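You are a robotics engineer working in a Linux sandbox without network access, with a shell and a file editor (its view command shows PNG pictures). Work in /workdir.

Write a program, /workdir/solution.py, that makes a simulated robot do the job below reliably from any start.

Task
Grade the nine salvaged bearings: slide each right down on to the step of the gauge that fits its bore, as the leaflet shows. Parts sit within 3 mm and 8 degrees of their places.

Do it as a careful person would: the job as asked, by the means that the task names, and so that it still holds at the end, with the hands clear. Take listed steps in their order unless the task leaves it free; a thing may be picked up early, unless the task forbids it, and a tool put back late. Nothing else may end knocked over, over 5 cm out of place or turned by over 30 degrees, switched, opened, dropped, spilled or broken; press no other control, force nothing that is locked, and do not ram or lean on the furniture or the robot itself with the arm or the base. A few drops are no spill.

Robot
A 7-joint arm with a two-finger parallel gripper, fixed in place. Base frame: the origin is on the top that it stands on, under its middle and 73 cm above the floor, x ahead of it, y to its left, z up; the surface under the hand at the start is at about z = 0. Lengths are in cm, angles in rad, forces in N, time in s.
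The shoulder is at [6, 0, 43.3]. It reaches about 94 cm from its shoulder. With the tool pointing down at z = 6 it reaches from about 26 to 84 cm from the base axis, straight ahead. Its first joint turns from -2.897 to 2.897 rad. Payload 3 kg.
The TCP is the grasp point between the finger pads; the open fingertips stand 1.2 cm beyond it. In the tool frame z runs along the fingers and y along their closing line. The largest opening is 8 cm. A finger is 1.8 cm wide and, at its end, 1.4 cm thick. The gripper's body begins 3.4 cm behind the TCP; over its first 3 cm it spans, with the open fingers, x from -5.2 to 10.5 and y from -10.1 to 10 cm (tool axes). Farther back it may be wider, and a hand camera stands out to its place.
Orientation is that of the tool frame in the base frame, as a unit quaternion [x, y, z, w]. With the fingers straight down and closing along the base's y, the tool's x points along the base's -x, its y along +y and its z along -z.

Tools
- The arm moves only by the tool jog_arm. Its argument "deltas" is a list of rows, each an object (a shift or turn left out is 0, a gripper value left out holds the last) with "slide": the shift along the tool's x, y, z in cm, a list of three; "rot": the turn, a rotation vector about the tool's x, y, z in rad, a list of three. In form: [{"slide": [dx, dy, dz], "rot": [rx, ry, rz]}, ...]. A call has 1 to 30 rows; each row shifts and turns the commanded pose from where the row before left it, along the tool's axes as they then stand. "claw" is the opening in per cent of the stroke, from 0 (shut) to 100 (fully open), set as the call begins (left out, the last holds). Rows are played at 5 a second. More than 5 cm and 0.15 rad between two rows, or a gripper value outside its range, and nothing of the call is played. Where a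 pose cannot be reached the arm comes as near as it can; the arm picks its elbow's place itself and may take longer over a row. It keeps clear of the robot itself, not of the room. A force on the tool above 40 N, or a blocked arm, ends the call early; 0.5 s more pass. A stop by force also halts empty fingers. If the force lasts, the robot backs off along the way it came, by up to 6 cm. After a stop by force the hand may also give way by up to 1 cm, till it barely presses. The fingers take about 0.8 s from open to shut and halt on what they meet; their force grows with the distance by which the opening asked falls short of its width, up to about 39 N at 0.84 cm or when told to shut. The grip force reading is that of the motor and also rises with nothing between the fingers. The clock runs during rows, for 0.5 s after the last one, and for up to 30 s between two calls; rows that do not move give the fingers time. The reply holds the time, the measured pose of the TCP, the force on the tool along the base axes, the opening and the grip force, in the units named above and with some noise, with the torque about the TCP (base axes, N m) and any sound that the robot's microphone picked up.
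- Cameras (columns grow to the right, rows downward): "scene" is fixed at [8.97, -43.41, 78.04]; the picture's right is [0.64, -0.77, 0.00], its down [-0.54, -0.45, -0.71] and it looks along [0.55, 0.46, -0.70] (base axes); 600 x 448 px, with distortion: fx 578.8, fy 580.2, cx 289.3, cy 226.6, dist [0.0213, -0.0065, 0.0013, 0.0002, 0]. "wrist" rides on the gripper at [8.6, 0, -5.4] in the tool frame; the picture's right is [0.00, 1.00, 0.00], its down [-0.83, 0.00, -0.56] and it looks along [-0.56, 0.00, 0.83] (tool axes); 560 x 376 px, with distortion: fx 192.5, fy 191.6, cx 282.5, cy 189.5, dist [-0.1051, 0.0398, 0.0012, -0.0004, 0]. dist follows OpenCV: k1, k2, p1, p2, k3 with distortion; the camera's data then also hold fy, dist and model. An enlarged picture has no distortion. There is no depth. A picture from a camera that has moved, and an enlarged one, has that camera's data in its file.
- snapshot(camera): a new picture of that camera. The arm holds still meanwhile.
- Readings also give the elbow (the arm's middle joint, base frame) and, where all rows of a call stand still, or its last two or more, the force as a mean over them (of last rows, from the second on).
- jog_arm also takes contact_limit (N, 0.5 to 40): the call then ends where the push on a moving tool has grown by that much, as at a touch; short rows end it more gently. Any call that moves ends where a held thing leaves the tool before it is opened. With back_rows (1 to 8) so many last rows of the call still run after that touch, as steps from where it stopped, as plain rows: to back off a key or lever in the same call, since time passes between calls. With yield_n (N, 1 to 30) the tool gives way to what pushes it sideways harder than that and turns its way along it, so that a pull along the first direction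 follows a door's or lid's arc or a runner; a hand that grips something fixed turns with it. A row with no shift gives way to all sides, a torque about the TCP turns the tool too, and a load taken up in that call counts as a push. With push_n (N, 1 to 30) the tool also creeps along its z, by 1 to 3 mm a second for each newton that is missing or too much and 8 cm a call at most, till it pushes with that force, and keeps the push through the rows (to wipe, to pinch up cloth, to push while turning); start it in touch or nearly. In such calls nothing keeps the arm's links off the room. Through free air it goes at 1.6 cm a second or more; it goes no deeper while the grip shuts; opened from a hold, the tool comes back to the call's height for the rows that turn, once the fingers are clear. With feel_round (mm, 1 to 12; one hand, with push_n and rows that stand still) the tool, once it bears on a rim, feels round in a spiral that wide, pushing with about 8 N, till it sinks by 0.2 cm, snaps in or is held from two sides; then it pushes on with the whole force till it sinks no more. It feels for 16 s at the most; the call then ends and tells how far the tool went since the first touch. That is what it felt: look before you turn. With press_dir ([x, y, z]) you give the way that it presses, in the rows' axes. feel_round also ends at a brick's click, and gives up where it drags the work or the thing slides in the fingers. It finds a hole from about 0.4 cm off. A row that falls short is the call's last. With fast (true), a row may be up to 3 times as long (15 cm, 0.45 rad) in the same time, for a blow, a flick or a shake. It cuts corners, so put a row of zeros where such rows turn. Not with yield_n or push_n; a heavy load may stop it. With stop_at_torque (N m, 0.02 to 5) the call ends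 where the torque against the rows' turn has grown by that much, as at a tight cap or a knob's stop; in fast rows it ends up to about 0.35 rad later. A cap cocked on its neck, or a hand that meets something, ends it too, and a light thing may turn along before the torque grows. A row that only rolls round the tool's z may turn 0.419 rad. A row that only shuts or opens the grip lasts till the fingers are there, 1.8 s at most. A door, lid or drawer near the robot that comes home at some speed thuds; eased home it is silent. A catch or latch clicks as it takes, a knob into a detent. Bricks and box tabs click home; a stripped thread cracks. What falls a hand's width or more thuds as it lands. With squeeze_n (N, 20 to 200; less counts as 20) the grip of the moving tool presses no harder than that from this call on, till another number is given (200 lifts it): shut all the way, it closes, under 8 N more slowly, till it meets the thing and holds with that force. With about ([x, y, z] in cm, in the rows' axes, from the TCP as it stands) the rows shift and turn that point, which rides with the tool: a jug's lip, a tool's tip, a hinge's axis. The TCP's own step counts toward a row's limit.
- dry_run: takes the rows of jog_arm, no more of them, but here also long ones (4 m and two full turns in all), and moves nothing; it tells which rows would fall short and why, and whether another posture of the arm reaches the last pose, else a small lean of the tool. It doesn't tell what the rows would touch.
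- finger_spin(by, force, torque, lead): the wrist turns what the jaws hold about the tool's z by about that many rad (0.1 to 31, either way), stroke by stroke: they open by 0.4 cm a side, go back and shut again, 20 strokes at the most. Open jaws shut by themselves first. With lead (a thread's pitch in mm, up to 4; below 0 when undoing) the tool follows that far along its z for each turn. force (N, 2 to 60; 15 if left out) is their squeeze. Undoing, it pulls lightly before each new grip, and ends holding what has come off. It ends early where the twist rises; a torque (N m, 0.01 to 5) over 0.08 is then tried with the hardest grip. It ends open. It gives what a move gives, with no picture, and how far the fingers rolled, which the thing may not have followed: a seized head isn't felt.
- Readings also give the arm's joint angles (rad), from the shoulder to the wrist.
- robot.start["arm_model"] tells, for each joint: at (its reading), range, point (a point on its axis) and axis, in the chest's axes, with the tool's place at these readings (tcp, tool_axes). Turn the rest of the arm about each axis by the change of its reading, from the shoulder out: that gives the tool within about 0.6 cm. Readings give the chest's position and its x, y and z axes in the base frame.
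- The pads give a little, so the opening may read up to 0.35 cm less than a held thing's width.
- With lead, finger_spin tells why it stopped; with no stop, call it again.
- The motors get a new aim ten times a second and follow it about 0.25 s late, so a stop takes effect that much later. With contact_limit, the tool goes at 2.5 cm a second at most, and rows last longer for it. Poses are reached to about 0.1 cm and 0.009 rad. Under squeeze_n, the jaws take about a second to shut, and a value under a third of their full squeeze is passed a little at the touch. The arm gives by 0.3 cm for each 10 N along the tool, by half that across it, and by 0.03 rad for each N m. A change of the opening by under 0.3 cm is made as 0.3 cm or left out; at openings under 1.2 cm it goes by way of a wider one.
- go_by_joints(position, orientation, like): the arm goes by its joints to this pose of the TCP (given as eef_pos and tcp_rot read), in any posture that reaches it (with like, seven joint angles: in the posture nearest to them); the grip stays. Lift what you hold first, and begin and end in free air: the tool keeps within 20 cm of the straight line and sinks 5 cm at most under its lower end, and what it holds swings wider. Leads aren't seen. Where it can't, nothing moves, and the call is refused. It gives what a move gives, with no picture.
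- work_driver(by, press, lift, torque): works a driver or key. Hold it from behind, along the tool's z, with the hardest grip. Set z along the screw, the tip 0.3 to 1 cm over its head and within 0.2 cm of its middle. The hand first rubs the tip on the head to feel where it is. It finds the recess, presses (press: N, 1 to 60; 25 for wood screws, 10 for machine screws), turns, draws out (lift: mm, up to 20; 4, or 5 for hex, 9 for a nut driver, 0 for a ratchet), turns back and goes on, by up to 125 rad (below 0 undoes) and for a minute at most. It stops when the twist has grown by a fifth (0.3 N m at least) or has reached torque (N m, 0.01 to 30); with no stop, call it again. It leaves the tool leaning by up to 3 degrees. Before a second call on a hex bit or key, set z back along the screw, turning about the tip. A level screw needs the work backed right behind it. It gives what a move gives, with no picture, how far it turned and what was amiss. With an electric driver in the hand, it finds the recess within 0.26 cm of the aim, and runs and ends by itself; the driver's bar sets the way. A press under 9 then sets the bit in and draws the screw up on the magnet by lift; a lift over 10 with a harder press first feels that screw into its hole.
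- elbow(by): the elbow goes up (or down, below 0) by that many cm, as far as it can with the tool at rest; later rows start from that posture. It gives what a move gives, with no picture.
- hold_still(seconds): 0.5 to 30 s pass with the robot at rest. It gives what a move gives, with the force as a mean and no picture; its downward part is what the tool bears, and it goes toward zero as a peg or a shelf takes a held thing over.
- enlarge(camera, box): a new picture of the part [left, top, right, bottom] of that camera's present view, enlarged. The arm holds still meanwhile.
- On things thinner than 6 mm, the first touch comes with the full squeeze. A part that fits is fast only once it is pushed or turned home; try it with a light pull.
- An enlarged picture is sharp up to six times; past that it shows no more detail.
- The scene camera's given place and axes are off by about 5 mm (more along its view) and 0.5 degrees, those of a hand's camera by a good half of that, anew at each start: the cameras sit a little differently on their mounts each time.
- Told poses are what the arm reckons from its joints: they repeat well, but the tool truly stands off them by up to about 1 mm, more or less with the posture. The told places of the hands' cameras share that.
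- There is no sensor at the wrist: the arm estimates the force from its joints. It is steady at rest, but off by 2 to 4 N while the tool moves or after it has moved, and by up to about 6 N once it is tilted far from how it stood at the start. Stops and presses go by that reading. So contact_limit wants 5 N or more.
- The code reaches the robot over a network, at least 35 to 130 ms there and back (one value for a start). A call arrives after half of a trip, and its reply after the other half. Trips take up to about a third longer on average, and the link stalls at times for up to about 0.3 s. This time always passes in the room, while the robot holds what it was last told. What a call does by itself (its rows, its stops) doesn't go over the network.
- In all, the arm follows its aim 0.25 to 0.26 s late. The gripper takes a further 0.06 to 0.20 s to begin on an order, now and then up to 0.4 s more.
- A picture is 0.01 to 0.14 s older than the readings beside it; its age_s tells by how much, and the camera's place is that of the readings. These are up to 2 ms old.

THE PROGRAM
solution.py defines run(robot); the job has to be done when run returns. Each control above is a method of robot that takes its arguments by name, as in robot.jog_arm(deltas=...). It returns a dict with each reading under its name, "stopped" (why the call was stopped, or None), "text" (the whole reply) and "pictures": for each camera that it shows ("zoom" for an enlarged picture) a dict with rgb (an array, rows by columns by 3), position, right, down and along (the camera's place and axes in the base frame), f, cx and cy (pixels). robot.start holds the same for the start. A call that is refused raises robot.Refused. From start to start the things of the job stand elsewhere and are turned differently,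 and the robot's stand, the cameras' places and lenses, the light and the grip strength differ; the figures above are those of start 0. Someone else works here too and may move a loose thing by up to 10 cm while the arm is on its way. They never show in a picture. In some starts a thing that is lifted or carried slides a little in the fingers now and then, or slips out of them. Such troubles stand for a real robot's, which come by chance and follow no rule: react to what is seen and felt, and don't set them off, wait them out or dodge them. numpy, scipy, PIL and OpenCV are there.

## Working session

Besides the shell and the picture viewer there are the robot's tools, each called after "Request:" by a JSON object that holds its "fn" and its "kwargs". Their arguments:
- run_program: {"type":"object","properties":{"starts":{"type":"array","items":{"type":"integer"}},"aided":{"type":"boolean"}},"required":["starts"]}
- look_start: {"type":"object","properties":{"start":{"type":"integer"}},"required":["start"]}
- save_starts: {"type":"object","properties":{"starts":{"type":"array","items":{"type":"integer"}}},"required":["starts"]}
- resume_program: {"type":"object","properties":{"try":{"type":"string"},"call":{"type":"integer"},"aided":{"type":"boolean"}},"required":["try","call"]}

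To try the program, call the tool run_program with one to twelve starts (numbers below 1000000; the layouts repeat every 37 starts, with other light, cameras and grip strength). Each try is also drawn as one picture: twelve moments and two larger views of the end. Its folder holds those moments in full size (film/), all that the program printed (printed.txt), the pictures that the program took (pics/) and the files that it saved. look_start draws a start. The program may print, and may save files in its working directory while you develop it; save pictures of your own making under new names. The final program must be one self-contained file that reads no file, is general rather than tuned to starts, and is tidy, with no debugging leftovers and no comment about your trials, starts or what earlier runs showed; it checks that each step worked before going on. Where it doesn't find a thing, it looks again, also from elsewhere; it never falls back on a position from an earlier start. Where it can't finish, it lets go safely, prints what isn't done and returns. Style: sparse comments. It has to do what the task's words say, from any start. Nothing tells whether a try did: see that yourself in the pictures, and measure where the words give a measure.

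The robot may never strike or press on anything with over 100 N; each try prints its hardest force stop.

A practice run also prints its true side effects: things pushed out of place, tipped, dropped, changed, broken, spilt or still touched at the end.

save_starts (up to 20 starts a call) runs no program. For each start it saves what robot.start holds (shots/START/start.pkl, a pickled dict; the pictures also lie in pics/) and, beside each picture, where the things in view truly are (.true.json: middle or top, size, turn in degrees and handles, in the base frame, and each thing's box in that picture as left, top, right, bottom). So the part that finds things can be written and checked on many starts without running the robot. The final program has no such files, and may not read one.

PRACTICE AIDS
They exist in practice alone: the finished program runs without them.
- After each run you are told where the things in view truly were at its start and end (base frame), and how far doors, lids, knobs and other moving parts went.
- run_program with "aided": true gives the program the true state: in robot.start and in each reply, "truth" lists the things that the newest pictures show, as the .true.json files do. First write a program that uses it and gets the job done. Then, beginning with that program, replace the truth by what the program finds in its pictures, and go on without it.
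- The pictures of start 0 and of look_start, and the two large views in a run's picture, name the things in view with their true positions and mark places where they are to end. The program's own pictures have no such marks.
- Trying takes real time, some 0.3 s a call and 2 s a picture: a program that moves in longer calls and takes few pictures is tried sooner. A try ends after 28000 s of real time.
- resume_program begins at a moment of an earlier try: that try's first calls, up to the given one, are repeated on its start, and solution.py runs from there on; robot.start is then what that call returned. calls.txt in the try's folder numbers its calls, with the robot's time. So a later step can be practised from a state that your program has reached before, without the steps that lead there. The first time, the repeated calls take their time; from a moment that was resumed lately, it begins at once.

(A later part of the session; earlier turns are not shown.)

Request:
{"fn": "run_program", "kwargs": {"starts": [124,125,126,127,128,129,130,131,132,133,134,135], "aided": false}}

```text
start 124: the program ran to its end; ended at 414 s after 212 calls; force stops 0; side effects: none; picture: runs/042_start124/film.png
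truly, at the start (base frame, cm): large black bearing middle [75.6, 21.2, 1.9], turned 138.0 degrees; medium red bearing middle [81.7, 7.1, 1.8], turned -66.0 degrees; small blue bearing middle [34.4, -5.7, 1.2], turned 40.0 degrees; large red bearing middle [32.8, 13.4, 2.0], turned 118.0 degrees; medium blue bearing middle [41.8, 21.3, 1.8], turned -155.0 degrees; small black bearing middle [79.3, 13.3, 1.7], turned -71.0 degrees; large blue bearing middle [75.9, -5.2, 1.7], turned -93.0 degrees; medium black bearing middle [24.7, 16.6, 0.6], turned 74.0 degrees; small red bearing middle [37.5, 3.4, 1.6], turned 86.0 degrees; leaflet middle [58.3, 39.7, 13.3], turned -9.0 degrees
truly, at the end (base frame, cm): large black bearing middle [49.5, 12.0, 4.3], turned -27.0 degrees; medium red bearing middle [49.5, 12.0, 6.2], turned -156.0 degrees; small blue bearing middle [49.5, 12.0, 8.0], turned 149.0 degrees; large red bearing middle [58.0, 12.0, 4.4], turned 118.0 degrees; medium blue bearing middle [58.0, 12.0, 6.4], turned 176.0 degrees; small black bearing middle [58.0, 12.0, 8.2], turned 124.0 degrees; large blue bearing middle [66.5, 11.9, 4.3], turned -123.0 degrees; medium black bearing middle [66.5, 12.0, 6.3], turned 70.0 degrees; small red bearing middle [66.5, 12.0, 7.9], turned 116.0 degrees; bearing gauge middle [58.0, 11.5, 5.3], turned 0.0 degrees; bearing board middle [58.0, 10.0, 0.6], turned 0.0 degrees; leaflet middle [58.3, 39.7, 13.3], turned -9.0 degrees
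All nine bearings are seated.

start 125: the program ran to its end; ended at 401 s after 221 calls; force stops 0; side effects: none; picture: runs/042_start125/film.png
truly, at the start (base frame, cm): large black bearing middle [59.4, 35.4, 1.9], turned 45.0 degrees; medium red bearing middle [70.7, 34.6, 1.8], turned 45.0 degrees; small blue bearing middle [39.7, -5.9, 1.7], turned -172.0 degrees; large red bearing middle [32.0, -3.2, 2.0], turned 5.0 degrees; medium blue bearing middle [32.5, 9.2, 1.8], turned 45.0 degrees; small black bearing middle [65.1, 28.3, 1.7], turned 45.0 degrees; large blue bearing middle [74.0, 28.5, 1.9], turned 153.0 degrees; medium black bearing middle [20.5, 0.2, 0.6], turned 29.0 degrees; small red bearing middle [36.1, 2.7, 1.6], turned -125.0 degrees; leaflet middle [31.2, 38.6, 13.3], turned 53.0 degrees; bearing gauge middle [50.6, 17.3, 5.3], turned 45.0 degrees; bearing board middle [51.6, 16.3, 0.6], turned 45.0 degrees
truly, at the end (base frame, cm): large black bearing middle [44.1, 11.7, 4.3], turned -90.0 degrees; medium red bearing middle [44.2, 11.7, 6.2], turned -49.0 degrees; small blue bearing middle [44.2, 11.7, 8.0], turned -144.0 degrees; large red bearing middle [50.2, 17.7, 4.4], turned 5.0 degrees; medium blue bearing middle [50.2, 17.7, 6.4], turned 60.0 degrees; small black bearing middle [50.2, 17.7, 8.2], turned 45.0 degrees; large blue bearing middle [56.2, 23.7, 4.3], turned -102.0 degrees; medium black bearing middle [56.2, 23.7, 6.3], turned 28.0 degrees; small red bearing middle [56.2, 23.7, 7.9], turned -110.0 degrees; bearing gauge middle [50.5, 17.3, 5.3], turned 45.0 degrees; bearing board middle [51.6, 16.3, 0.6], turned 45.0 degrees; leaflet middle [31.2, 38.6, 13.3], turned 53.0 degrees
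medium red bearing: the fingers did not close on it
All nine bearings are seated.

start 126: the program ran to its end; ended at 452 s after 254 calls; force stops 0; side effects: none; picture: runs/042_start126/film.png
truly, at the start (base frame, cm): large black bearing middle [79.0, 13.3, 1.9], turned 146.0 degrees; medium red bearing middle [89.4, 4.9, 1.4], turned 33.0 degrees; small blue bearing middle [39.2, -6.5, 1.7], turned 60.0 degrees; large red bearing middle [25.4, -1.8, 1.4], turned -176.0 degrees; medium blue bearing middle [39.1, 16.5, 1.8], turned 21.0 degrees; small black bearing middle [76.0, 4.0, 1.7], turned 0.0 degrees; large blue bearing middle [73.2, -4.2, 1.9], turned -146.0 degrees; medium black bearing middle [32.7, 17.6, 1.8], turned -92.0 degrees; small red bearing middle [34.5, 9.3, 1.6], turned -30.0 degrees; bearing gauge middle [58.0, 6.5, 5.3], turned 0.0 degrees; bearing board middle [58.0, 5.0, 0.6], turned 0.0 degrees; leaflet middle [63.3, 34.3, 13.3], turned 7.0 degrees
truly, at the end (base frame, cm): large black bearing middle [49.5, 6.9, 4.3], turned 116.0 degrees; medium red bearing middle [49.5, 7.0, 6.2], turned -34.0 degrees; small blue bearing middle [49.5, 7.0, 8.0], turned 95.0 degrees; large red bearing middle [58.0, 6.9, 4.4], turned 95.0 degrees; medium blue bearing middle [58.0, 7.0, 6.4], turned -9.0 degrees; small black bearing middle [58.0, 7.0, 8.2], turned 78.0 degrees; large blue bearing middle [66.5, 7.0, 4.3], turned -120.0 degrees; medium black bearing middle [66.5, 7.0, 6.3], turned -134.0 degrees; small red bearing middle [66.5, 7.0, 7.9], turned -30.0 degrees; bearing gauge middle [58.0, 6.5, 5.3], turned 0.0 degrees; bearing board middle [58.0, 5.0, 0.6], turned 0.0 degrees; leaflet middle [63.3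, 34.3, 13.3], turned 7.0 degrees
large blue bearing: it slipped out of the fingers
medium red bearing: it slipped out of the fingers
medium black bearing: it slipped out of the fingers
small blue bearing: it slipped out of the fingers
All nine bearings are seated.

start 127: the program ran to its end; ended at 378 s after 206 calls; force stops 0; side effects: none; picture: runs/042_start127/film.png
truly, at the start (base frame, cm): large black bearing middle [61.8, -40.7, 1.9], turned 55.0 degrees; medium red bearing middle [62.9, -49.5, 1.8], turned -45.0 degrees; small blue bearing middle [26.9, -23.1, 1.7], turned -65.0 degrees; large red bearing middle [28.8, -12.9, 2.0], turned -46.0 degrees; medium blue bearing middle [37.8, -6.6, 1.8], turned 33.0 degrees; small black bearing middle [52.5, -44.6, 1.7], turned 136.0 degrees; large blue bearing middle [50.6, -54.1, 1.9], turned 109.0 degrees; medium black bearing middle [26.1, -1.0, 0.6], turned 121.0 degrees; small red bearing middle [31.3, -20.6, 1.6], turned 66.0 degrees; bearing gauge middle [45.6, -29.3, 5.3], turned -45.0 degrees; bearing board middle [44.5, -30.4, 0.6], turned -45.0 degrees; leaflet middle [62.7, -4.9, 13.3], turned -52.0 degrees
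truly, at the end (base frame, cm): large black bearing middle [39.9, -23.0, 4.3], turned 55.0 degrees; medium red bearing middle [40.0, -22.9, 6.2], turned -135.0 degrees; small blue bearing middle [40.0, -23.0, 8.0], turned -65.0 degrees; large red bearing middle [46.0, -29.0, 4.4], turned 29.0 degrees; medium blue bearing middle [46.0, -29.0, 6.4], turned 33.0 degrees; small black bearing middle [46.0, -29.0, 8.2], turned 150.0 degrees; large blue bearing middle [51.9, -35.0, 4.3], turned 49.0 degrees; medium black bearing middle [51.9, -35.0, 6.3], turned 92.0 degrees; small red bearing middle [52.0, -35.0, 7.9], turned 96.0 degrees; bearing gauge middle [45.6, -29.3, 5.3], turned -45.0 degrees; bearing board middle [44.5, -30.4, 0.6], turned -45.0 degrees; leaflet middle [62.7, -4.9, 13.3], turned -52.0 degrees
All nine bearings are seated.

start 128: the program ran to its end; ended at 375 s after 206 calls; force stops 0; side effects: none; picture: runs/042_start128/film.png
truly, at the start (base frame, cm): large black bearing middle [14.5, 65.9, 1.9], turned 23.0 degrees; medium red bearing middle [30.1, 74.6, 1.8], turned 177.0 degrees; small blue bearing middle [40.1, 32.5, 1.4], turned 164.0 degrees; large red bearing middle [29.8, 20.9, 2.0], turned -115.0 degrees; medium blue bearing middle [13.9, 30.3, 1.8], turned -94.0 degrees; small black bearing middle [30.1, 66.0, 1.7], turned -69.0 degrees; large blue bearing middle [38.0, 71.5, 1.9], turned -13.0 degrees; medium black bearing middle [21.9, 26.3, 1.8], turned -24.0 degrees; small red bearing middle [33.8, 29.6, 1.6], turned 21.0 degrees; bearing gauge middle [23.5, 48.0, 5.3], turned 90.0 degrees; bearing board middle [25.0, 48.0, 0.6], turned 90.0 degrees
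truly, at the end (base frame, cm): large black bearing middle [23.0, 39.5, 4.3], turned 53.0 degrees; medium red bearing middle [23.0, 39.5, 6.2], turned -63.0 degrees; small blue bearing middle [23.0, 39.5, 8.0], turned 63.0 degrees; large red bearing middle [23.0, 48.0, 4.4], turned -160.0 degrees; medium blue bearing middle [23.0, 48.0, 6.4], turned -64.0 degrees; small black bearing middle [23.0, 48.0, 8.2], turned 7.0 degrees; large blue bearing middle [23.0, 56.5, 4.3], turned 78.0 degrees; medium black bearing middle [23.0, 56.5, 6.3], turned -6.0 degrees; small red bearing middle [23.0, 56.5, 7.9], turned 51.0 degrees; bearing gauge middle [23.5, 48.0, 5.3], turned 90.0 degrees; bearing board middle [25.0, 48.0, 0.6], turned 90.0 degrees; leaflet middle [-3.0, 43.7, 13.3], turned 96.0 degrees
All nine bearings are seated.

start 129: the program ran to its end; ended at 387 s after 207 calls; force stops 0; side effects: none; picture: runs/042_start129/film.png
truly, at the start (base frame, cm): large black bearing middle [60.1, -41.7, 1.9], turned -45.0 degrees; medium red bearing middle [65.2, -49.2, 1.8], turned 4.0 degrees; small blue bearing middle [25.5, -28.4, 1.7], turned 82.0 degrees; large red bearing middle [21.8, -13.7, 2.0], turned 50.0 degrees; medium blue bearing middle [34.6, -13.4, 1.8], turned -53.0 degrees; small black bearing middle [53.3, -48.8, 1.7], turned 9.0 degrees; large blue bearing middle [46.5, -51.6, 1.9], turned -109.0 degrees; medium black bearing middle [28.7, -2.0, 1.4], turned -150.0 degrees; small red bearing middle [28.1, -18.0, 1.6], turned 179.0 degrees; bearing gauge middle [42.1, -32.9, 5.3], turned -45.0 degrees; bearing board middle [41.0, -33.9, 0.6], turned -45.0 degrees
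truly, at the end (base frame, cm): large black bearing middle [36.4, -26.5, 4.3], turned -16.0 degrees; medium red bearing middle [36.4, -26.5, 6.2], turned 109.0 degrees; small blue bearing middle [36.4, -26.5, 8.0], turned 67.0 degrees; large red bearing middle [42.4, -32.5, 4.4], turned -11.0 degrees; medium blue bearing middle [42.4, -32.5, 6.4], turned -83.0 degrees; small black bearing middle [42.4, -32.5, 8.2], turned 10.0 degrees; large blue bearing middle [48.4, -38.5, 4.3], turned -49.0 degrees; medium black bearing middle [48.4, -38.6, 6.3], turned 132.0 degrees; small red bearing middle [48.5, -38.5, 7.9], turned 180.0 degrees; bearing gauge middle [42.1, -32.9, 5.3], turned -45.0 degrees; bearing board middle [41.0, -33.9, 0.6], turned -45.0 degrees; leaflet middle [61.4, -14.0, 13.3], turned -49.0 degrees
All nine bearings are seated.

start 130: the program ran to its end; ended at 426 s after 228 calls; force stops 0; side effects: none; picture: runs/042_start130/film.png
truly, at the start (base frame, cm): large black bearing middle [72.5, 15.9, 1.9], turned 38.0 degrees; medium red bearing middle [78.6, 0.3, 1.8], turned 67.0 degrees; small blue bearing middle [31.5, -5.2, 1.7], turned 107.0 degrees; large red bearing middle [26.2, 7.6, 2.0], turned -70.0 degrees; medium blue bearing middle [38.0, 16.8, 1.8], turned -70.0 degrees; small black bearing middle [71.4, 6.4, 1.7], turned -45.0 degrees; large blue bearing middle [69.1, -9.3, 1.9], turned 168.0 degrees; medium black bearing middle [28.0, 15.6, 1.8], turned 18.0 degrees; small red bearing middle [36.6, 7.0, 1.6], turned -73.0 degrees; bearing gauge middle [53.0, 6.5, 5.3], turned 0.0 degrees; bearing board middle [53.0, 5.0, 0.6], turned 0.0 degrees; leaflet middle [49.3, 34.6, 13.3], turned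 9.0 degrees
truly, at the end (base frame, cm): large black bearing middle [44.5, 6.9, 4.3], turned -22.0 degrees; medium red bearing middle [44.5, 7.0, 6.2], turned 7.0 degrees; small blue bearing middle [44.5, 7.0, 8.0], turned 137.0 degrees; large red bearing middle [53.0, 7.0, 4.4], turned -7.0 degrees; medium blue bearing middle [53.0, 7.0, 6.4], turned -82.0 degrees; small black bearing middle [53.0, 7.0, 8.2], turned -30.0 degrees; large blue bearing middle [61.5, 7.0, 4.3], turned 139.0 degrees; medium black bearing middle [61.5, 7.0, 6.3], turned 48.0 degrees; small red bearing middle [61.5, 7.0, 7.9], turned 152.0 degrees; bearing gauge middle [53.0, 6.5, 5.3], turned 0.0 degrees; bearing board middle [53.0, 5.0, 0.6], turned 0.0 degrees; leaflet middle [49.3, 34.6, 13.3], turned 9.0 degrees
large red bearing: it slipped out of the fingers
medium blue bearing: the fingers did not close on it
All nine bearings are seated.

start 131: the program ran to its end; ended at 389 s after 209 calls; force stops 0; side effects: none; picture: runs/042_start131/film.png
truly, at the start (base frame, cm): large black bearing middle [80.7, 15.0, 1.9], turned -176.0 degrees; medium red bearing middle [87.0, 7.4, 1.8], turned -27.0 degrees; small blue bearing middle [38.9, -5.1, 1.4], turned 1.0 degrees; large red bearing middle [35.3, 6.0, 2.0], turned 74.0 degrees; medium blue bearing middle [45.6, 23.6, 1.8], turned 18.0 degrees; small black bearing middle [79.3, 9.1, 1.7], turned 90.0 degrees; large blue bearing middle [79.7, -4.0, 1.9], turned 13.0 degrees; medium black bearing middle [29.5, 24.5, 0.6], turned -19.0 degrees; small red bearing middle [43.2, 5.9, 1.6], turned 107.0 degrees; bearing gauge middle [63.0, 11.5, 5.3], turned 0.0 degrees; bearing board middle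 [63.0, 10.0, 0.6], turned 0.0 degrees
truly, at the end (base frame, cm): large black bearing middle [54.5, 12.0, 4.3], turned 4.0 degrees; medium red bearing middle [54.5, 12.0, 6.2], turned 169.0 degrees; small blue bearing middle [54.5, 12.0, 8.0], turned 105.0 degrees; large red bearing middle [63.0, 12.0, 4.4], turned 118.0 degrees; medium blue bearing middle [63.0, 12.0, 6.4], turned 93.0 degrees; small black bearing middle [63.0, 12.0, 8.2], turned 90.0 degrees; large blue bearing middle [71.5, 12.0, 4.3], turned -17.0 degrees; medium black bearing middle [71.5, 12.0, 6.3], turned -94.0 degrees; small red bearing middle [71.5, 12.0, 7.9], turned 152.0 degrees; bearing gauge middle [63.0, 11.5, 5.3], turned 0.0 degrees; bearing board middle [63.0, 10.0, 0.6], turned 0.0 degrees; leaflet middle [59.5, 40.5, 13.3], turned 6.0 degrees
All nine bearings are seated.

start 132: the program ran to its end; ended at 441 s after 224 calls; force stops 0; side effects: none; picture: runs/042_start132/film.png
truly, at the start (base frame, cm): large black bearing middle [80.6, 19.2, 1.9], turned 35.0 degrees; medium red bearing middle [84.5, 9.5, 1.8], turned 0.0 degrees; small blue bearing middle [36.0, 0.4, 1.7], turned 142.0 degrees; large red bearing middle [30.8, 8.9, 2.0], turned -22.0 degrees; medium blue bearing middle [37.5, 22.5, 1.8], turned -7.0 degrees; small black bearing middle [76.0, 9.0, 1.7], turned 0.0 degrees; large blue bearing middle [74.8, 0.5, 1.9], turned -28.0 degrees; medium black bearing middle [29.8, 16.4, 1.8], turned 138.0 degrees; small red bearing middle [39.0, 5.4, 1.6], turned -176.0 degrees; leaflet middle [44.9, 37.0, 13.3], turned -2.0 degrees; bearing gauge middle [58.0, 11.5, 5.3], turned 0.0 degrees; bearing board middle [58.0,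 10.0, 0.6], turned 0.0 degrees
truly, at the end (base frame, cm): large black bearing middle [49.5, 11.9, 4.3], turned -7.0 degrees; medium red bearing middle [49.5, 12.0, 6.2], turned -166.0 degrees; small blue bearing middle [49.5, 12.0, 8.0], turned 142.0 degrees; large red bearing middle [58.0, 11.9, 4.4], turned 23.0 degrees; medium blue bearing middle [58.0, 12.0, 6.4], turned 68.0 degrees; small black bearing middle [58.0, 12.0, 8.2], turned 90.0 degrees; large blue bearing middle [66.5, 12.0, 4.3], turned 17.0 degrees; medium black bearing middle [66.5, 12.0, 6.3], turned 123.0 degrees; small red bearing middle [66.5, 12.0, 7.9], turned -161.0 degrees; bearing gauge middle [58.0, 11.5, 5.3], turned 0.0 degrees; bearing board middle [58.0, 10.0, 0.6], turned 0.0 degrees; leaflet middle [44.9, 37.0, 13.3], turned -2.0 degrees
large black bearing: the fingers did not close on it
All nine bearings are seated.

start 133: the program ran to its end; ended at 373 s after 208 calls; force stops 0; side effects: none; picture: runs/042_start133/film.png
truly, at the start (base frame, cm): large black bearing middle [80.1, 18.6, 1.9], turned -104.0 degrees; medium red bearing middle [88.4, 9.4, 1.8], turned -150.0 degrees; small blue bearing middle [42.1, -5.6, 1.2], turned -72.0 degrees; large red bearing middle [33.6, 4.3, 2.0], turned 120.0 degrees; medium blue bearing middle [39.5, 18.5, 1.8], turned 0.0 degrees; small black bearing middle [74.4, 8.2, 1.7], turned -67.0 degrees; large blue bearing middle [78.3, -1.7, 1.9], turned -9.0 degrees; medium black bearing middle [29.0, 18.7, 1.8], turned -30.0 degrees; small red bearing middle [40.5, 9.5, 1.6], turned 0.0 degrees; leaflet middle [52.0, 40.1, 13.3], turned 9.0 degrees; bearing gauge middle [58.0, 11.5, 5.3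], turned 0.0 degrees; bearing board middle [58.0, 10.0, 0.6], turned 0.0 degrees
truly, at the end (base frame, cm): large black bearing middle [49.5, 12.0, 4.3], turned -149.0 degrees; medium red bearing middle [49.5, 11.9, 6.2], turned 45.0 degrees; small blue bearing middle [49.5, 12.0, 8.0], turned 30.0 degrees; large red bearing middle [58.0, 12.0, 4.4], turned -150.0 degrees; medium blue bearing middle [58.0, 12.0, 6.4], turned 15.0 degrees; small black bearing middle [58.0, 12.0, 8.2], turned -67.0 degrees; large blue bearing middle [66.5, 12.0, 4.3], turned -39.0 degrees; medium black bearing middle [66.5, 12.0, 6.3], turned -60.0 degrees; small red bearing middle [66.5, 12.0, 7.9], turned 0.0 degrees; bearing gauge middle [58.0, 11.5, 5.3], turned 0.0 degrees; bearing board middle [58.0, 10.0, 0.6], turned 0.0 degrees; leaflet middle [52.0, 40.1, 13.3], turned 9.0 degrees
All nine bearings are seated.

start 134: the program ran to its end; ended at 422 s after 238 calls; force stops 0; side effects: none; picture: runs/042_start134/film.png
truly, at the start (base frame, cm): large black bearing middle [45.2, 63.6, 1.9], turned 45.0 degrees; medium red bearing middle [53.1, 66.8, 1.8], turned 88.0 degrees; small blue bearing middle [28.2, 24.4, 1.7], turned 121.0 degrees; large red bearing middle [18.9, 24.0, 2.0], turned -80.0 degrees; medium blue bearing middle [13.4, 38.8, 1.8], turned -159.0 degrees; small black bearing middle [58.4, 58.0, 1.7], turned -74.0 degrees; large blue bearing middle [64.2, 51.8, 1.9], turned -21.0 degrees; medium black bearing middle [10.5, 29.4, 1.8], turned 142.0 degrees; small red bearing middle [22.3, 32.2, 1.6], turned 131.0 degrees; bearing gauge middle [36.4, 45.6, 5.3], turned 45.0 degrees; bearing board middle [37.5, 44.6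, 0.6], turned 45.0 degrees; leaflet middle [21.5, 70.0, 13.3], turned 45.0 degrees
truly, at the end (base frame, cm): large black bearing middle [30.0, 39.9, 4.3], turned -29.0 degrees; medium red bearing middle [30.0, 40.0, 6.2], turned -77.0 degrees; small blue bearing middle [30.0, 40.0, 8.0], turned 121.0 degrees; large red bearing middle [36.1, 46.0, 4.4], turned -5.0 degrees; medium blue bearing middle [36.0, 46.0, 6.4], turned 155.0 degrees; small black bearing middle [36.0, 46.0, 8.2], turned 121.0 degrees; large blue bearing middle [42.0, 52.0, 4.3], turned -82.0 degrees; medium black bearing middle [42.1, 52.0, 6.3], turned 156.0 degrees; small red bearing middle [42.0, 52.0, 7.9], turned 131.0 degrees; bearing gauge middle [36.4, 45.6, 5.3], turned 45.0 degrees; bearing board middle [37.5, 44.6, 0.6], turned 45.0 degrees; leaflet middle [21.5, 70.0, 13.3], turned 45.0 degrees
All nine bearings are seated.

start 135: the program ran to its end; ended at 387 s after 209 calls; force stops 0; side effects: none; picture: runs/042_start135/film.png
truly, at the start (base frame, cm): large black bearing middle [59.5, 34.1, 1.9], turned -171.0 degrees; medium red bearing middle [71.0, 31.8, 1.8], turned -17.0 degrees; small blue bearing middle [45.9, -1.2, 1.7], turned 119.0 degrees; large red bearing middle [35.7, -3.7, 2.0], turned -92.0 degrees; medium blue bearing middle [32.5, 6.9, 1.8], turned 68.0 degrees; small black bearing middle [65.0, 28.3, 1.7], turned 45.0 degrees; large blue bearing middle [78.6, 20.7, 1.5], turned 55.0 degrees; medium black bearing middle [22.5, -1.4, 0.6], turned -137.0 degrees; small red bearing middle [39.6, 3.5, 1.6], turned 45.0 degrees
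truly, at the end (base frame, cm): large black bearing middle [44.2, 11.7, 4.3], turned 55.0 degrees; medium red bearing middle [44.2, 11.7, 6.2], turned -122.0 degrees; small blue bearing middle [44.1, 11.7, 8.0], turned 135.0 degrees; large red bearing middle [50.2, 17.7, 4.4], turned -122.0 degrees; medium blue bearing middle [50.2, 17.7, 6.4], turned 83.0 degrees; small black bearing middle [50.2, 17.7, 8.2], turned 45.0 degrees; large blue bearing middle [56.2, 23.7, 4.3], turned -49.0 degrees; medium black bearing middle [56.2, 23.7, 6.3], turned -122.0 degrees; small red bearing middle [56.2, 23.7, 7.9], turned 120.0 degrees; bearing gauge middle [50.5, 17.3, 5.3], turned 45.0 degrees; bearing board middle [51.6, 16.3, 0.6], turned 45.0 degrees; leaflet middle [31.2, 40.3, 13.3], turned 43.0 degrees
All nine bearings are seated.
```

```bash
cd /workdir && sed -n 420,900p solution.py
```

```text
                        axes = np.array([[cos, -sin], [sin, cos]])
                        miss = np.hypot(*((arc - [x, y]) @ axes / [a, b]).T).std() * min(a, b)
                        if miss < 0.45 + 0.004 * max(a, b):
                            found.append((miss / np.sqrt(length), np.array([x, y]), axes * [a / 2, b / 2]))
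                            if length == n:
                                break
    ellipses, kept = [], np.zeros((0, 3))
    for _, middle, shape in sorted(found, key=lambda item: item[0]):
        key = np.r_[middle, np.linalg.norm(shape)]
        if (np.linalg.norm(kept - key, axis=1) > 0.8 + 0.02 * key[2]).all():
            ellipses.append((middle, shape))
            kept = np.r_[kept, key[None]]
    return ellipses


def circle_poses(picture, middle, shape):
    """The two circles of radius 1 that look like this ellipse: (centre seen from the camera, normal)."""
    to_unit = np.linalg.inv(shape) @ np.c_[np.diag(picture.focal), picture.centre - middle]
    (neg, low, high), axes = np.linalg.eigh(to_unit.T @ to_unit - np.outer(UP, UP))
    a, b = np.sqrt(max(high - low, 0) / (high - neg)), np.sqrt((low - neg) / (high - neg))
    poses = []
    for sign in 1, -1:
        normal = sign * a * axes[:, 2] + b * axes[:, 0]
        centre = (sign * a * neg * axes[:, 2] + b * high * axes[:, 0]) / np.sqrt(-neg * high)
        centre = centre * np.sign(centre[2])
        poses.append((picture.axes @ centre, picture.axes @ normal * -np.sign(normal @ centre)))
    return poses


def look_alike(picture, a, b):
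    """Whether two rings would be one and the same in this picture."""
    sizes = [ring.kind.outer / np.linalg.norm(ring.top - picture.position) for ring in (a, b)]
    return (a.kind.colour == b.kind.colour and abs(np.log(sizes[0] / sizes[1])) < 0.15
            and angle(a.top - picture.position, b.top - picture.position) < 0.5 * sizes[0])


def misread(picture, ring, known):
    """Whether the ring is only another reading of what the picture shows of the known one."""
    if not look_alike(picture, ring, known):
        return False
    top = picture.position + np.linalg.norm(known.top - picture.position) * unit(ring.top - picture.position)
    rival = fit_ring(picture, known._replace(top=top), (3, 3, 2, 2))
    return rival.score > ring.score - 0.2 and np.linalg.norm(rival.top - known.top) < 1


def find_rings(picture, kinds, doubt):
    """Bearings of these kinds in the picture, best first. doubt(ring) tells how far a pose is from a possible one."""
    circles = [pose for ellipse in find_ellipses(picture) for pose in circle_poses(picture, *ellipse)]
    if not circles:
        return []
    centres, normals = map(np.array, zip(*circles))
    guesses = []
    for kind in kinds:
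        for radius in face_radii(kind)[:3]:
            tops = picture.position + radius * centres
            widths = np.maximum(1.0, 0.04 * picture.scale(tops))[:, None, None]
            scores = picture.edge_match(*picture.across(*face_edges(kind, tops, normals, 24)), widths)
            likely = (scores > 0.3) & (tops[:, 2] > -2) & has_colour(picture, kind, tops, normals)
            guesses += [Ring(kind, tops[i], normals[i], scores[i]) for i in np.flatnonzero(likely)]
    rings, tried = [], []
    for guess in sorted(guesses, key=lambda ring: -ring.score):
        distance = np.linalg.norm(guess.top - picture.position)
        if any(ring.score > 0.8 and angle(ring.top - picture.position, guess.top - picture.position) * distance
               < guess.kind.bore and not look_alike(picture, ring, guess) for ring in rings):
            continue
        alike = [g for g in tried if g.kind == guess.kind and look_alike(picture, g, guess)]
        repeats = sum(angle(g.normal, guess.normal) < 0.2 for g in alike)
        if len(alike) > 3 or repeats > 1 or doubt(guess) > 0.3 + 0.08 * distance:
            continue
        tried.append(guess)
        ring = fit_ring(picture, guess, (3, 3, 2, 2))
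        if ring.score > 0.5 and doubt(ring) < 0.3 + 0.02 * distance:
            rings.append(ring)
    return sorted(rings, key=lambda r: angle(r.normal, UP) + doubt(r) - 10 * r.score - 2 * wall_match(picture, r))


def box_distance(points, low, high):
    gap = np.maximum(low - points, points - high)
    return np.linalg.norm(np.maximum(gap, 0), axis=-1) + np.minimum(gap.max(-1), 0)


def disc_distance(points, top, normal, radius, depth):
    offset = points - top
    height = offset @ normal
    out = np.sqrt(np.maximum((offset * offset).sum(-1) - height ** 2, 0)) - radius
    over = np.abs(height + depth / 2) - depth / 2
    return np.hypot(np.maximum(out, 0), np.maximum(over, 0)) + np.minimum(np.maximum(out, over), 0)


def box_points(low, high, spacing, padding):
    """Rows of (x, y, z, padding) all over a box."""
    points = grid(*[np.linspace(a, b, int(np.ceil((b - a) / spacing)) + 1) for a, b in zip(low, high)])
    points = points[(np.isclose(points, low) | np.isclose(points, high)).any(1)]
    return np.c_[points, np.full(len(points), padding)]


# Corners, point spacing and padding of the gripper's body, the plug on its back and the camera.
HAND_BOXES = [
    ([-1.7, -10.2, -3.4], [1.7, 10.2, -3.4], 1.03, 0.1),
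    ([-2.1, -10.2, -6.5], [2.1, 10.2, -4.6], 2.1, 0.25),
    ([-2.6, -10.2, -11.0], [2.6, 10.2, -8.5], 2.7, 0.5),
    ([-5.2, -2.0, -8.2], [-3.0, 2.0, -4.6], 2.0, 0.4),
    ([7.8, -1.3, -8.3], [11.0, 1.3, -4.9], 1.8, 0.3),
]
HAND_BODY = np.concatenate([
    *[box_points(*box) for box in HAND_BOXES],
    [[x, 0, -10.5 + 0.35 * x, 1.5] for x in (3, 5, 7)],
    [[0, y, -13, 2.5] for y in (-7, 8)],
    [[0, 0, z, 4.8] for z in (-14, -17, -20, -23)],
])


def hand_points(opening, held=None):
    side = opening / 2
    finger = np.concatenate([box_points([-0.9, side, -0.6], [0.9, side + 1.4, 1.2], 0.7, 0),
                             box_points([-1.05, side, -3.4], [1.05, side + 2.6, -1.2], 1.2, 0.1)])
    parts = [HAND_BODY, finger, finger * [1, -1, 1, 1]]
    if held is not None:
        disc = grid(span(1, 0.25), span(1, 0.25), [0]) * held.kind.outer
        disc = disc[np.linalg.norm(disc, axis=1) <= held.kind.outer] @ tip_to(held.normal).T
        parts.append(np.c_[disc + held.top - held.kind.width * held.normal, np.full(len(disc), 0.1)])
    return np.concatenate(parts)


def underside(ring):
    out = spokes(24) @ tip_to(ring.normal).T
    radii = np.linspace(ring.kind.bore + 0.1, ring.kind.outer - 0.03, 3)
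    return ring.top - ring.kind.width * ring.normal + np.concatenate([r * out for r in radii])


class World:
    """What is known to stand on the table, as signed distances."""

    def __init__(self):
        self.gauge = self.board = self.leaflet = None
        self.loose, self.last_seen, self.seated = {}, {}, []

    def feet(self):
        return placed(self.gauge, POST_PLACES)

    def load(self, post):
        return sum(kind.post == post for kind in self.seated)

    def seat(self, kind):
        return Ring(kind, self.feet()[kind.post] + (STEP_TOPS[kind.post, kind.step - 1] + kind.width) * UP, UP, 1)

    def is_seated(self, ring):
        return np.linalg.norm(ring.top - self.seat(ring.kind).top) < 0.22 and angle(ring.normal, UP) < 0.1

    def to_ground(self, points):
        if self.board is None:
            return points[..., 2]
        return np.minimum(points[..., 2], box_distance(local(self.board, points), -BOARD, BOARD))

    def to_parts(self, points, padding=0.0, skip=None):
        """Distance to the gauge and the bearings, less the padding, up to 3 cm."""
        distance = np.full(points.shape[:-1], 3.0)
        low = points[..., 2] - padding < STEP_TOPS.max() + 3
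        if self.gauge is None or not low.any():
            return distance
        points, padding = points[low], np.broadcast_to(padding, low.shape)[low]
        discs = [(foot + top * UP, UP, radius, top) for foot, tops, radii in zip(self.feet(), STEP_TOPS, STEP_RADII)
                 for top, radius in zip(tops, radii)]
        discs += [(ring.top, ring.normal, ring.kind.outer, ring.kind.width)
                  for ring in [*self.loose.values(), *map(self.seat, self.seated)] if ring.kind != skip]
        nearest = box_distance(local(self.gauge, points), -PLATE, PLATE)
        reach = 3 + padding.max()
        bounds = points.min(0) - reach, points.max(0) + reach
        for disc, away in zip(discs, box_distance(np.array([disc[0] for disc in discs]), *bounds)):
            if away < disc[2] + 1.5:
                nearest = np.minimum(nearest, disc_distance(points, *disc))
        distance[low] = np.minimum(nearest - padding, 3)
        return distance

    def to_leaflet(self, points):
        if self.leaflet is None:
            return points[..., 2] - LEAFLET_FACE[2, 2]
        points = local(self.leaflet, points)
        low, high = LEAFLET_FACE[0], LEAFLET_FACE[2]
        front = (points - low) @ unit(np.cross([1, 0, 0], high - low))
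        return np.maximum(front, box_distance(points, low, np.array([high[0], -low[1], high[2]])))

    @staticmethod
    def to_stand(points):
        plate = box_distance(points, np.array([-19, -13, 7]), np.array([15, 21.5, 10]))
        column = np.hypot(points[..., 0] - 6, points[..., 1]) - 8.4
        pole = np.hypot(points[..., 0] + 15, points[..., 1] - 17) - 3
        return np.minimum(np.minimum(plate, pole), np.maximum(column, points[..., 2] - 52))

    def to_back(self, points):
        """Distance to the unmapped space behind the leaflet, where the wall is."""
        if self.leaflet is None:
            return np.inf
        back = local(self.gauge, self.leaflet * [1, 1, 0])[1]
        return abs(back) + 14 - np.sign(back) * local(self.gauge, points)[..., 1]

    def to_tall(self, points):
        leaflet = self.to_leaflet(points) - np.clip(0.15 * points[..., 2] - 0.2, 0, 1)
        return np.minimum(np.minimum(leaflet, self.to_back(points)), self.to_stand(points) - 0.5)

    def to_tips(self, poses):
        """Distance from the gripper's body to the posts' thin ends, which could pass between its points."""
        if self.gauge is None:
            return np.inf
        radii = np.tile(STEP_RADII[:, 3], 6)
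        tips = self.feet() + np.outer(STEP_TOPS[:, 3] - STEP_RADII[:, 3], UP)
        centres = np.concatenate([tips - down * UP for down in 0.4 * np.arange(6)])
        centres = (centres - poses.position[:, None]) @ poses.axes
        return np.min([box_distance(centres, low, high) - radii for low, high, *_ in HAND_BOXES], axis=(0, 2)) - 0.2

    def room(self, points, padding, skip=None):
        """The least room that each row of points has to the ground, and to everything else."""
        rest = np.minimum(self.to_parts(points, padding, skip), self.to_tall(points) - padding)
        return (self.to_ground(points) - padding).min(-1), rest.min(-1)

    def explains(self, picture, ring):
        """Whether this sighting is only a drawing on the leaflet or a bearing that is already seated."""
        return (self.to_leaflet(np.linspace(picture.position, ring.top, 30)).min() < 0.3
                or any(misread(picture, ring, self.seat(kind)) for kind in self.seated))

    def open_side(self, ring):
        """The direction from which the ring's face is seen best."""
        sides = unit(UP + np.concatenate([slant * spokes(12) for slant in (0.2, 0.6, 1.0)]))
        face = face_edges(ring.kind, ring.top, ring.normal, 8)[0]
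        rays = face[:, None, None] + np.linspace(0.5, 10, 20)[:, None, None] * sides
        covered = (self.to_parts(rays, skip=ring.kind) < 0).any(1).mean(0)
        return sides[np.argmin(3 * covered + angle(sides, ring.normal + UP))]

    def doubt(self, ring):
        """How far the ring is from resting on something, be it another bearing that it hides."""
        points = underside(ring)
        gap = np.minimum(self.to_ground(points), self.to_parts(points, skip=ring.kind)).min()
        return min(abs(gap), abs(gap - 1.2) + 0.2)

    def settled(self, ring):
        """The ring, levelled if it nearly is, and set on the ground if it nearly touches it."""
        if angle(ring.normal, UP) < 0.05:
            ring = ring._replace(normal=UP)
        gap = self.to_ground(underside(ring)).min()
        return ring._replace(top=ring.top - gap * ring.normal) if gap < 0.2 else ring


def claw_for(opening):
    return min(100.0, float(12.5 * opening))


class Arm:
    def __init__(self, robot):
        self.robot = robot
        model, chest = robot.start['arm_model'], np.array(robot.start['chest position'])
        self.zero = np.array(model['at'])
        self.pivots, self.hinges = np.array(model['point']) + chest, unit(np.array(model['axis']))
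        self.home = Pose(np.array(model['tcp']) + chest, turn(rotvec(np.array(model['tool_axes']).T)))
        # Near its limits the arm swings its elbow out.
        self.limits = np.array(model['range']).T + np.array([[0.1, 0.1, 0.1, 0.5, 0.1, 0.15, 0.12], [-0.11] * 7])
        self.aim = None
        self.read(robot.start)

    def read(self, reply):
        """Take in a reply. Rows start from the commanded pose, which is tracked here as the aim."""
        self.pose = Pose(np.array(reply['eef_pos'], float), Rotation.from_quat(reply['tcp_rot']).as_matrix())
        self.joints, self.width = np.array(reply['joint angles'], float), reply['width']
        if self.aim is None or reply['stopped']:
            self.aim = self.pose
        miss, twist = self.pose.position - self.aim.position, rotvec(self.pose.axes @ self.aim.axes.T)
        gain = 0.4 if np.linalg.norm(miss) < 0.11 and np.linalg.norm(twist) < 0.014 else 1.0
        self.aim = Pose(self.aim.position + gain * miss, turn(gain * twist) @ self.aim.axes)
        return not reply['stopped'] and np.linalg.norm(miss) < 0.5 and np.linalg.norm(twist) < 0.05

    def forward(self, joints):
        """Tool poses, joint pivots and joint axes for rows of joint angles."""
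        axes, shift = np.tile(np.eye(3), (len(joints), 1, 1)), 0
        pivots, hinges = [], []
        for j in range(7):
            pivots.append(axes @ self.pivots[j] + shift)
            hinges.append(axes @ self.hinges[j])
            axes = axes @ turn(np.outer(joints[:, j] - self.zero[j], self.hinges[j]))
            shift = pivots[-1] - axes @ self.pivots[j]
        return Pose(axes @ self.home.position + shift, axes @ self.home.axes), np.stack(pivots, 1), np.stack(hinges, 1)

    def solve(self, goals, seeds=None):
        """Joint angles with the elbow up for rows of poses, and how strained they are (infinite if out of reach)."""
        if seeds is None:
            wrist = goals.position - 20 * goals.axes[:, :, 2]
            azimuth = np.arctan2(wrist[:, 1], wrist[:, 0] - self.pivots[0, 0])
            seeds = np.tile([0, 0.4, 0, 1.9, 0, 0.9, 0], (len(azimuth), 1))
            seeds[:, 0], seeds[:, 6] = azimuth, (azimuth - heading_of(goals.axes) + 3.93) % (2 * np.pi) - 3.93
        joints = np.clip(seeds, *self.limits)
        for pull in [2.0] * 10 + [0.5] * 5 + [0.0] * 10:
            tool, pivots, hinges = self.forward(joints)
            error = np.c_[goals.position - tool.position, 20 * rotvec(goals.axes @ tool.axes.transpose(0, 2, 1))]
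            effect = np.concatenate([np.cross(hinges, tool.position[:, None] - pivots), 20 * hinges], 2)
            ease = pull * np.array([0, 0, 4, 0, 1, 0, 0])
            step = np.linalg.solve(effect @ effect.transpose(0, 2, 1) + np.diag(ease + 0.5),
                                   effect @ error[..., None] - (ease * joints)[..., None])[..., 0]
            joints = np.clip(joints + step / np.maximum(1, np.abs(step).max(1, keepdims=True) / 0.4), *self.limits)
        spare = np.minimum(joints - self.limits[0], self.limits[1] - joints)
        strain = (3 * np.maximum(0.3 - spare, 0).sum(1) + 2 * np.maximum(0.35 - joints[:, 5], 0)
                  + 0.4 * np.abs(joints[:, 4]) + np.abs(joints[:, 2]))
        return joints, np.where(np.linalg.norm(error, axis=1) < 0.05, strain, np.inf)

    def rows(self, poses, step=4.0, twist=0.13):
        rows, start = [], self.aim
        for pose in poses:
            shift, spin = pose.position - start.position, rotvec(start.axes.T @ pose.axes)
            count = int(np.ceil(max(np.linalg.norm(shift) / step, np.linalg.norm(spin) / twist, 1)))
            slide, rot = shift @ start.axes / count, spin / count
            rows += [{'slide': (slide @ turn(rot * i)).tolist(), 'rot': rot.tolist()} for i in range(count)]
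            start = pose
        return rows

    def can_follow(self, poses):
        poses = poses[::-(len(poses) // 30 + 1)][::-1]
        try:
            return 'would fall short' not in self.robot.dry_run(deltas=self.rows(poses, np.inf, np.inf))
        except self.robot.Refused:
            return False

    def move(self, poses, step=4.0, **options):
        """Go through the poses on straight lines; False if stopped or short of them."""
        rows = self.rows(poses, step)
        for first in range(0, len(rows), 30):
            for row in rows[first:first + 30]:
                self.aim = Pose(self.aim.position + self.aim.axes @ row['slide'], self.aim.axes @ turn(row['rot']))
            if not self.read(self.robot.jog_arm(deltas=rows[first:first + 30], **options)):
                return False
        return True

    def raise_elbow(self, joints):
        """Bring the elbow back up if it has drifted away from where this posture has it."""
        planned, actual = self.forward(np.array([joints, self.joints]))[1][:, 3]
        if np.linalg.norm(planned - actual) > 7 and planned[2] > actual[2] + 0.5:
            with suppress(self.robot.Refused):
                self.read(self.robot.elbow(by=float(planned[2] - actual[2])))

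    def grip(self, opening):
        self.read(self.robot.jog_arm(deltas=[{'slide': [0, 0, 0]}] * 6, claw=claw_for(opening)))


HEADINGS = np.radians(np.arange(-180, 180, 15))
PITCHES = np.radians(np.arange(-10, 86, 5))


def opening_for(kind, aside=0.0):
    return 2 * (kind.outer + abs(aside)) + 1.1


@cache
def grasped(kind, pitch):
    """The bearing in the tool frame, gripped so that the pads end just above its underside."""
    axes = hand_axes(0.0, pitch)
    corner = axes @ [-0.9 * np.sign(pitch), 0, 1.2]
    top = [max(corner[0] - 0.3, 0), 0, corner[2] - 0.15 + kind.width]
    return Ring(kind, top @ axes, UP @ axes, 1)


def way_in(goal, along_fingers):
    """Standoff, knee and goal of a grasp; the way in is plumb or along the fingers."""
    knee = shifted(goal, 1.8 * UP)
    return [shifted(knee, 6 * (-goal.axes[:, 2] if along_fingers else UP)), knee, goal]


def square_grasp(ring, option):
    """A grasp across the bearing. If the hand comes down aside of it, the closing fingers draw it to their middle."""
    heading, pitch, along_fingers, aside = option
    axes = tip_to(ring.normal) @ hand_axes(heading, pitch)
    return way_in(Pose(ring.top - axes @ (grasped(ring.kind, pitch).top + [0, aside, 0]), axes), along_fingers)


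def skew_grasp(ring, option):
    """A grasp by two opposite points of the rims, for a leaning bearing that leaves no room for a square one."""
    heading, pitch, along_fingers, _, roll = option
    axes = turn(heading * UP) @ turn([roll, 0, 0]) @ hand_axes(0.0, pitch)
    kind, normal = ring.kind, ring.normal @ axes
    contact = kind.outer * unit([0, 1, 0] - normal[1] * normal) + np.sign(normal[1]) * kind.width / 2 * normal
    inside = np.array([abs(contact[0]) - 0.65, 0, 0.95 - abs(contact[2])])
    return way_in(Pose(middle_of(ring) - axes @ inside, axes), along_fingers)


def adjusted_grasp(plan, old, new):
    """The plan's poses, carried along from the old ring to the new one."""
    goal, change = plan.poses[-1], tip_to(new.normal) @ tip_to(old.normal).T
    return way_in(Pose(new.top + change @ (goal.position - old.top), change @ goal.axes), plan.option[2])


def stand_in(held, normal):
    """A bearing that faces this way and whose underside is level with the held one's lowest point."""
    low = ((underside(held) - middle_of(held)) @ normal).min()
    return held._replace(top=middle_of(held) + (low + held.kind.width) * normal, normal=normal)


def carrying(held, heading, top):
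    """The tool pose that holds the bearing level with its top there."""
    axes = turn(heading * UP) @ tip_to(TOOL_DOWN @ held.normal).T @ TOOL_DOWN
    return Pose(top - axes @ held.top, axes)


def placing_poses(held, top, clear, option):
    """Standoff (with the place in the camera's view), hover and goal for bringing the bearing's top there."""
    heading, short = option
    hover = carrying(held, heading, np.r_[top[:2], clear + 0.8 + held.kind.width])
    ahead = -turn(heading * UP)[:, 0]
    camera = ahead @ hover.axes @ (CAMERA.position - held.top)
    back = max(min(camera, 6.5), camera + 1.65 * (held.kind.outer - camera) + 2)
    return [shifted(hover, 1.3 * UP - back * ahead), hover, carrying(held, heading, top + short * UP)]


def stacked(poses):
    return Pose(*map(np.array, zip(*poses)))


def along(poses):
    """Closely spaced poses on the lines between poses that share their axes."""
    return stacked([Pose(position, a.axes) for a, b in zip(poses, poses[1:]) for position in
                    np.linspace(a.position, b.position, int(np.linalg.norm(b.position - a.position) / 0.9) + 2)])


class Planner:
    def __init__(self, arm, world):
        self.arm, self.world = arm, world
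        self.failed_grasps = []

    def hand_room(self, poses, points, skip=None):
        cloud = poses.position[:, None] + points[:, :3] @ poses.axes.transpose(0, 2, 1)
        ground, rest = self.world.room(cloud, points[:, 3], skip)
        return ground, np.minimum(rest, self.world.to_tips(poses))

    def arm_room(self, joints):
        _, pivots, hinges = self.arm.forward(joints)
        elbow, wrist, side = pivots[:, 3], pivots[:, 5], 6 * hinges[:, 5]
        balls = [wrist + share * (elbow - wrist) for share in (0, 0.2, 0.4)] + [wrist + side, wrist - side]
        return np.minimum(*self.world.room(np.stack(balls, 1), 6.0))

    def hidden(self, pose, target, radius):
        """How far the stand or the leaflet come into the camera's view of the target."""
        eye = pose.position + pose.axes @ CAMERA.position
        share = np.linspace(0.2, 1, 17)
        line = target + share[:, None] * (eye - target)
        return max((radius * (1 - share) - self.world.to_tall(line) - 1).max(), 0)

    def ranked(self, options, lines, costs, judge):
        """Plans for the reachable options, cheapest first. judge(option, poses) adds to the cost and may be slow."""
        joints, strain = self.arm.solve(stacked([poses[-1] for poses in lines]))
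        first, more = self.arm.solve(stacked([poses[0] for poses in lines]), joints)
        costs = costs + strain + 0.5 * more + 0.1 * np.abs(first - self.arm.joints).sum(1)
        costs[np.minimum(self.arm_room(joints), self.arm_room(first)) < 0] = np.inf
        queue = sorted((cost, False, i) for i, cost in enumerate(costs))
        while queue and queue[0][0] < np.inf:
            cost, judged, i = heapq.heappop(queue)
            if judged:
                yield Plan(cost, options[i], first[i], lines[i])
            else:
                heapq.heappush(queue, (cost + judge(options[i], lines[i]), True, i))

    def views(self, target, direction, distance, points):
        options = grid(HEADINGS, np.radians([5, 20, 35, 50, 65]), np.radians([3, 20]))
        heading, pitch, rise = options.T
        axes = hand_axes(heading, pitch)
        sights = np.einsum('nij,nj->ni', axes @ CAMERA.axes, np.c_[0 * rise, -np.sin(rise), np.cos(rise)])
        lines = [[Pose(*pose)] for pose in zip(target - distance * sights - axes @ CAMERA.position, axes)]

        def judge(option, poses):
            if min(self.hand_room(stacked(poses), points)) < 1.2:
                return np.inf
            return self.hidden(poses[0], target, 5)

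        return self.ranked(options, lines, 5 * angle(-sights, direction) + 0.5 * rise, judge)

    def grasp_cost(self, ring, option, poses):
        kind, goal, (along_fingers, aside) = ring.kind, poses[-1], option[2:4]
        line, points = along(poses), hand_points(opening_for(kind, aside))
        if np.min(self.hand_room(stacked([goal]), points, kind)) < 0.05:
            return np.inf
        ground, rest = self.hand_room(line, points, kind)
        cloud = line.position[:, None] + points[:, :3] @ goal.axes.T
        own = disc_distance(cloud, ring.top, ring.normal, kind.outer, kind.width)
        on_post = np.linalg.norm((self.world.feet() - ring.top)[:, :2], axis=1).min() < kind.outer
        if ground.min() < 0.05 or rest.min() < 0.05 or own.min() < 0.25 or on_post and along_fingers:
            return np.inf
        if aside and not self.can_draw(ring, aside, goal):
            return np.inf
```

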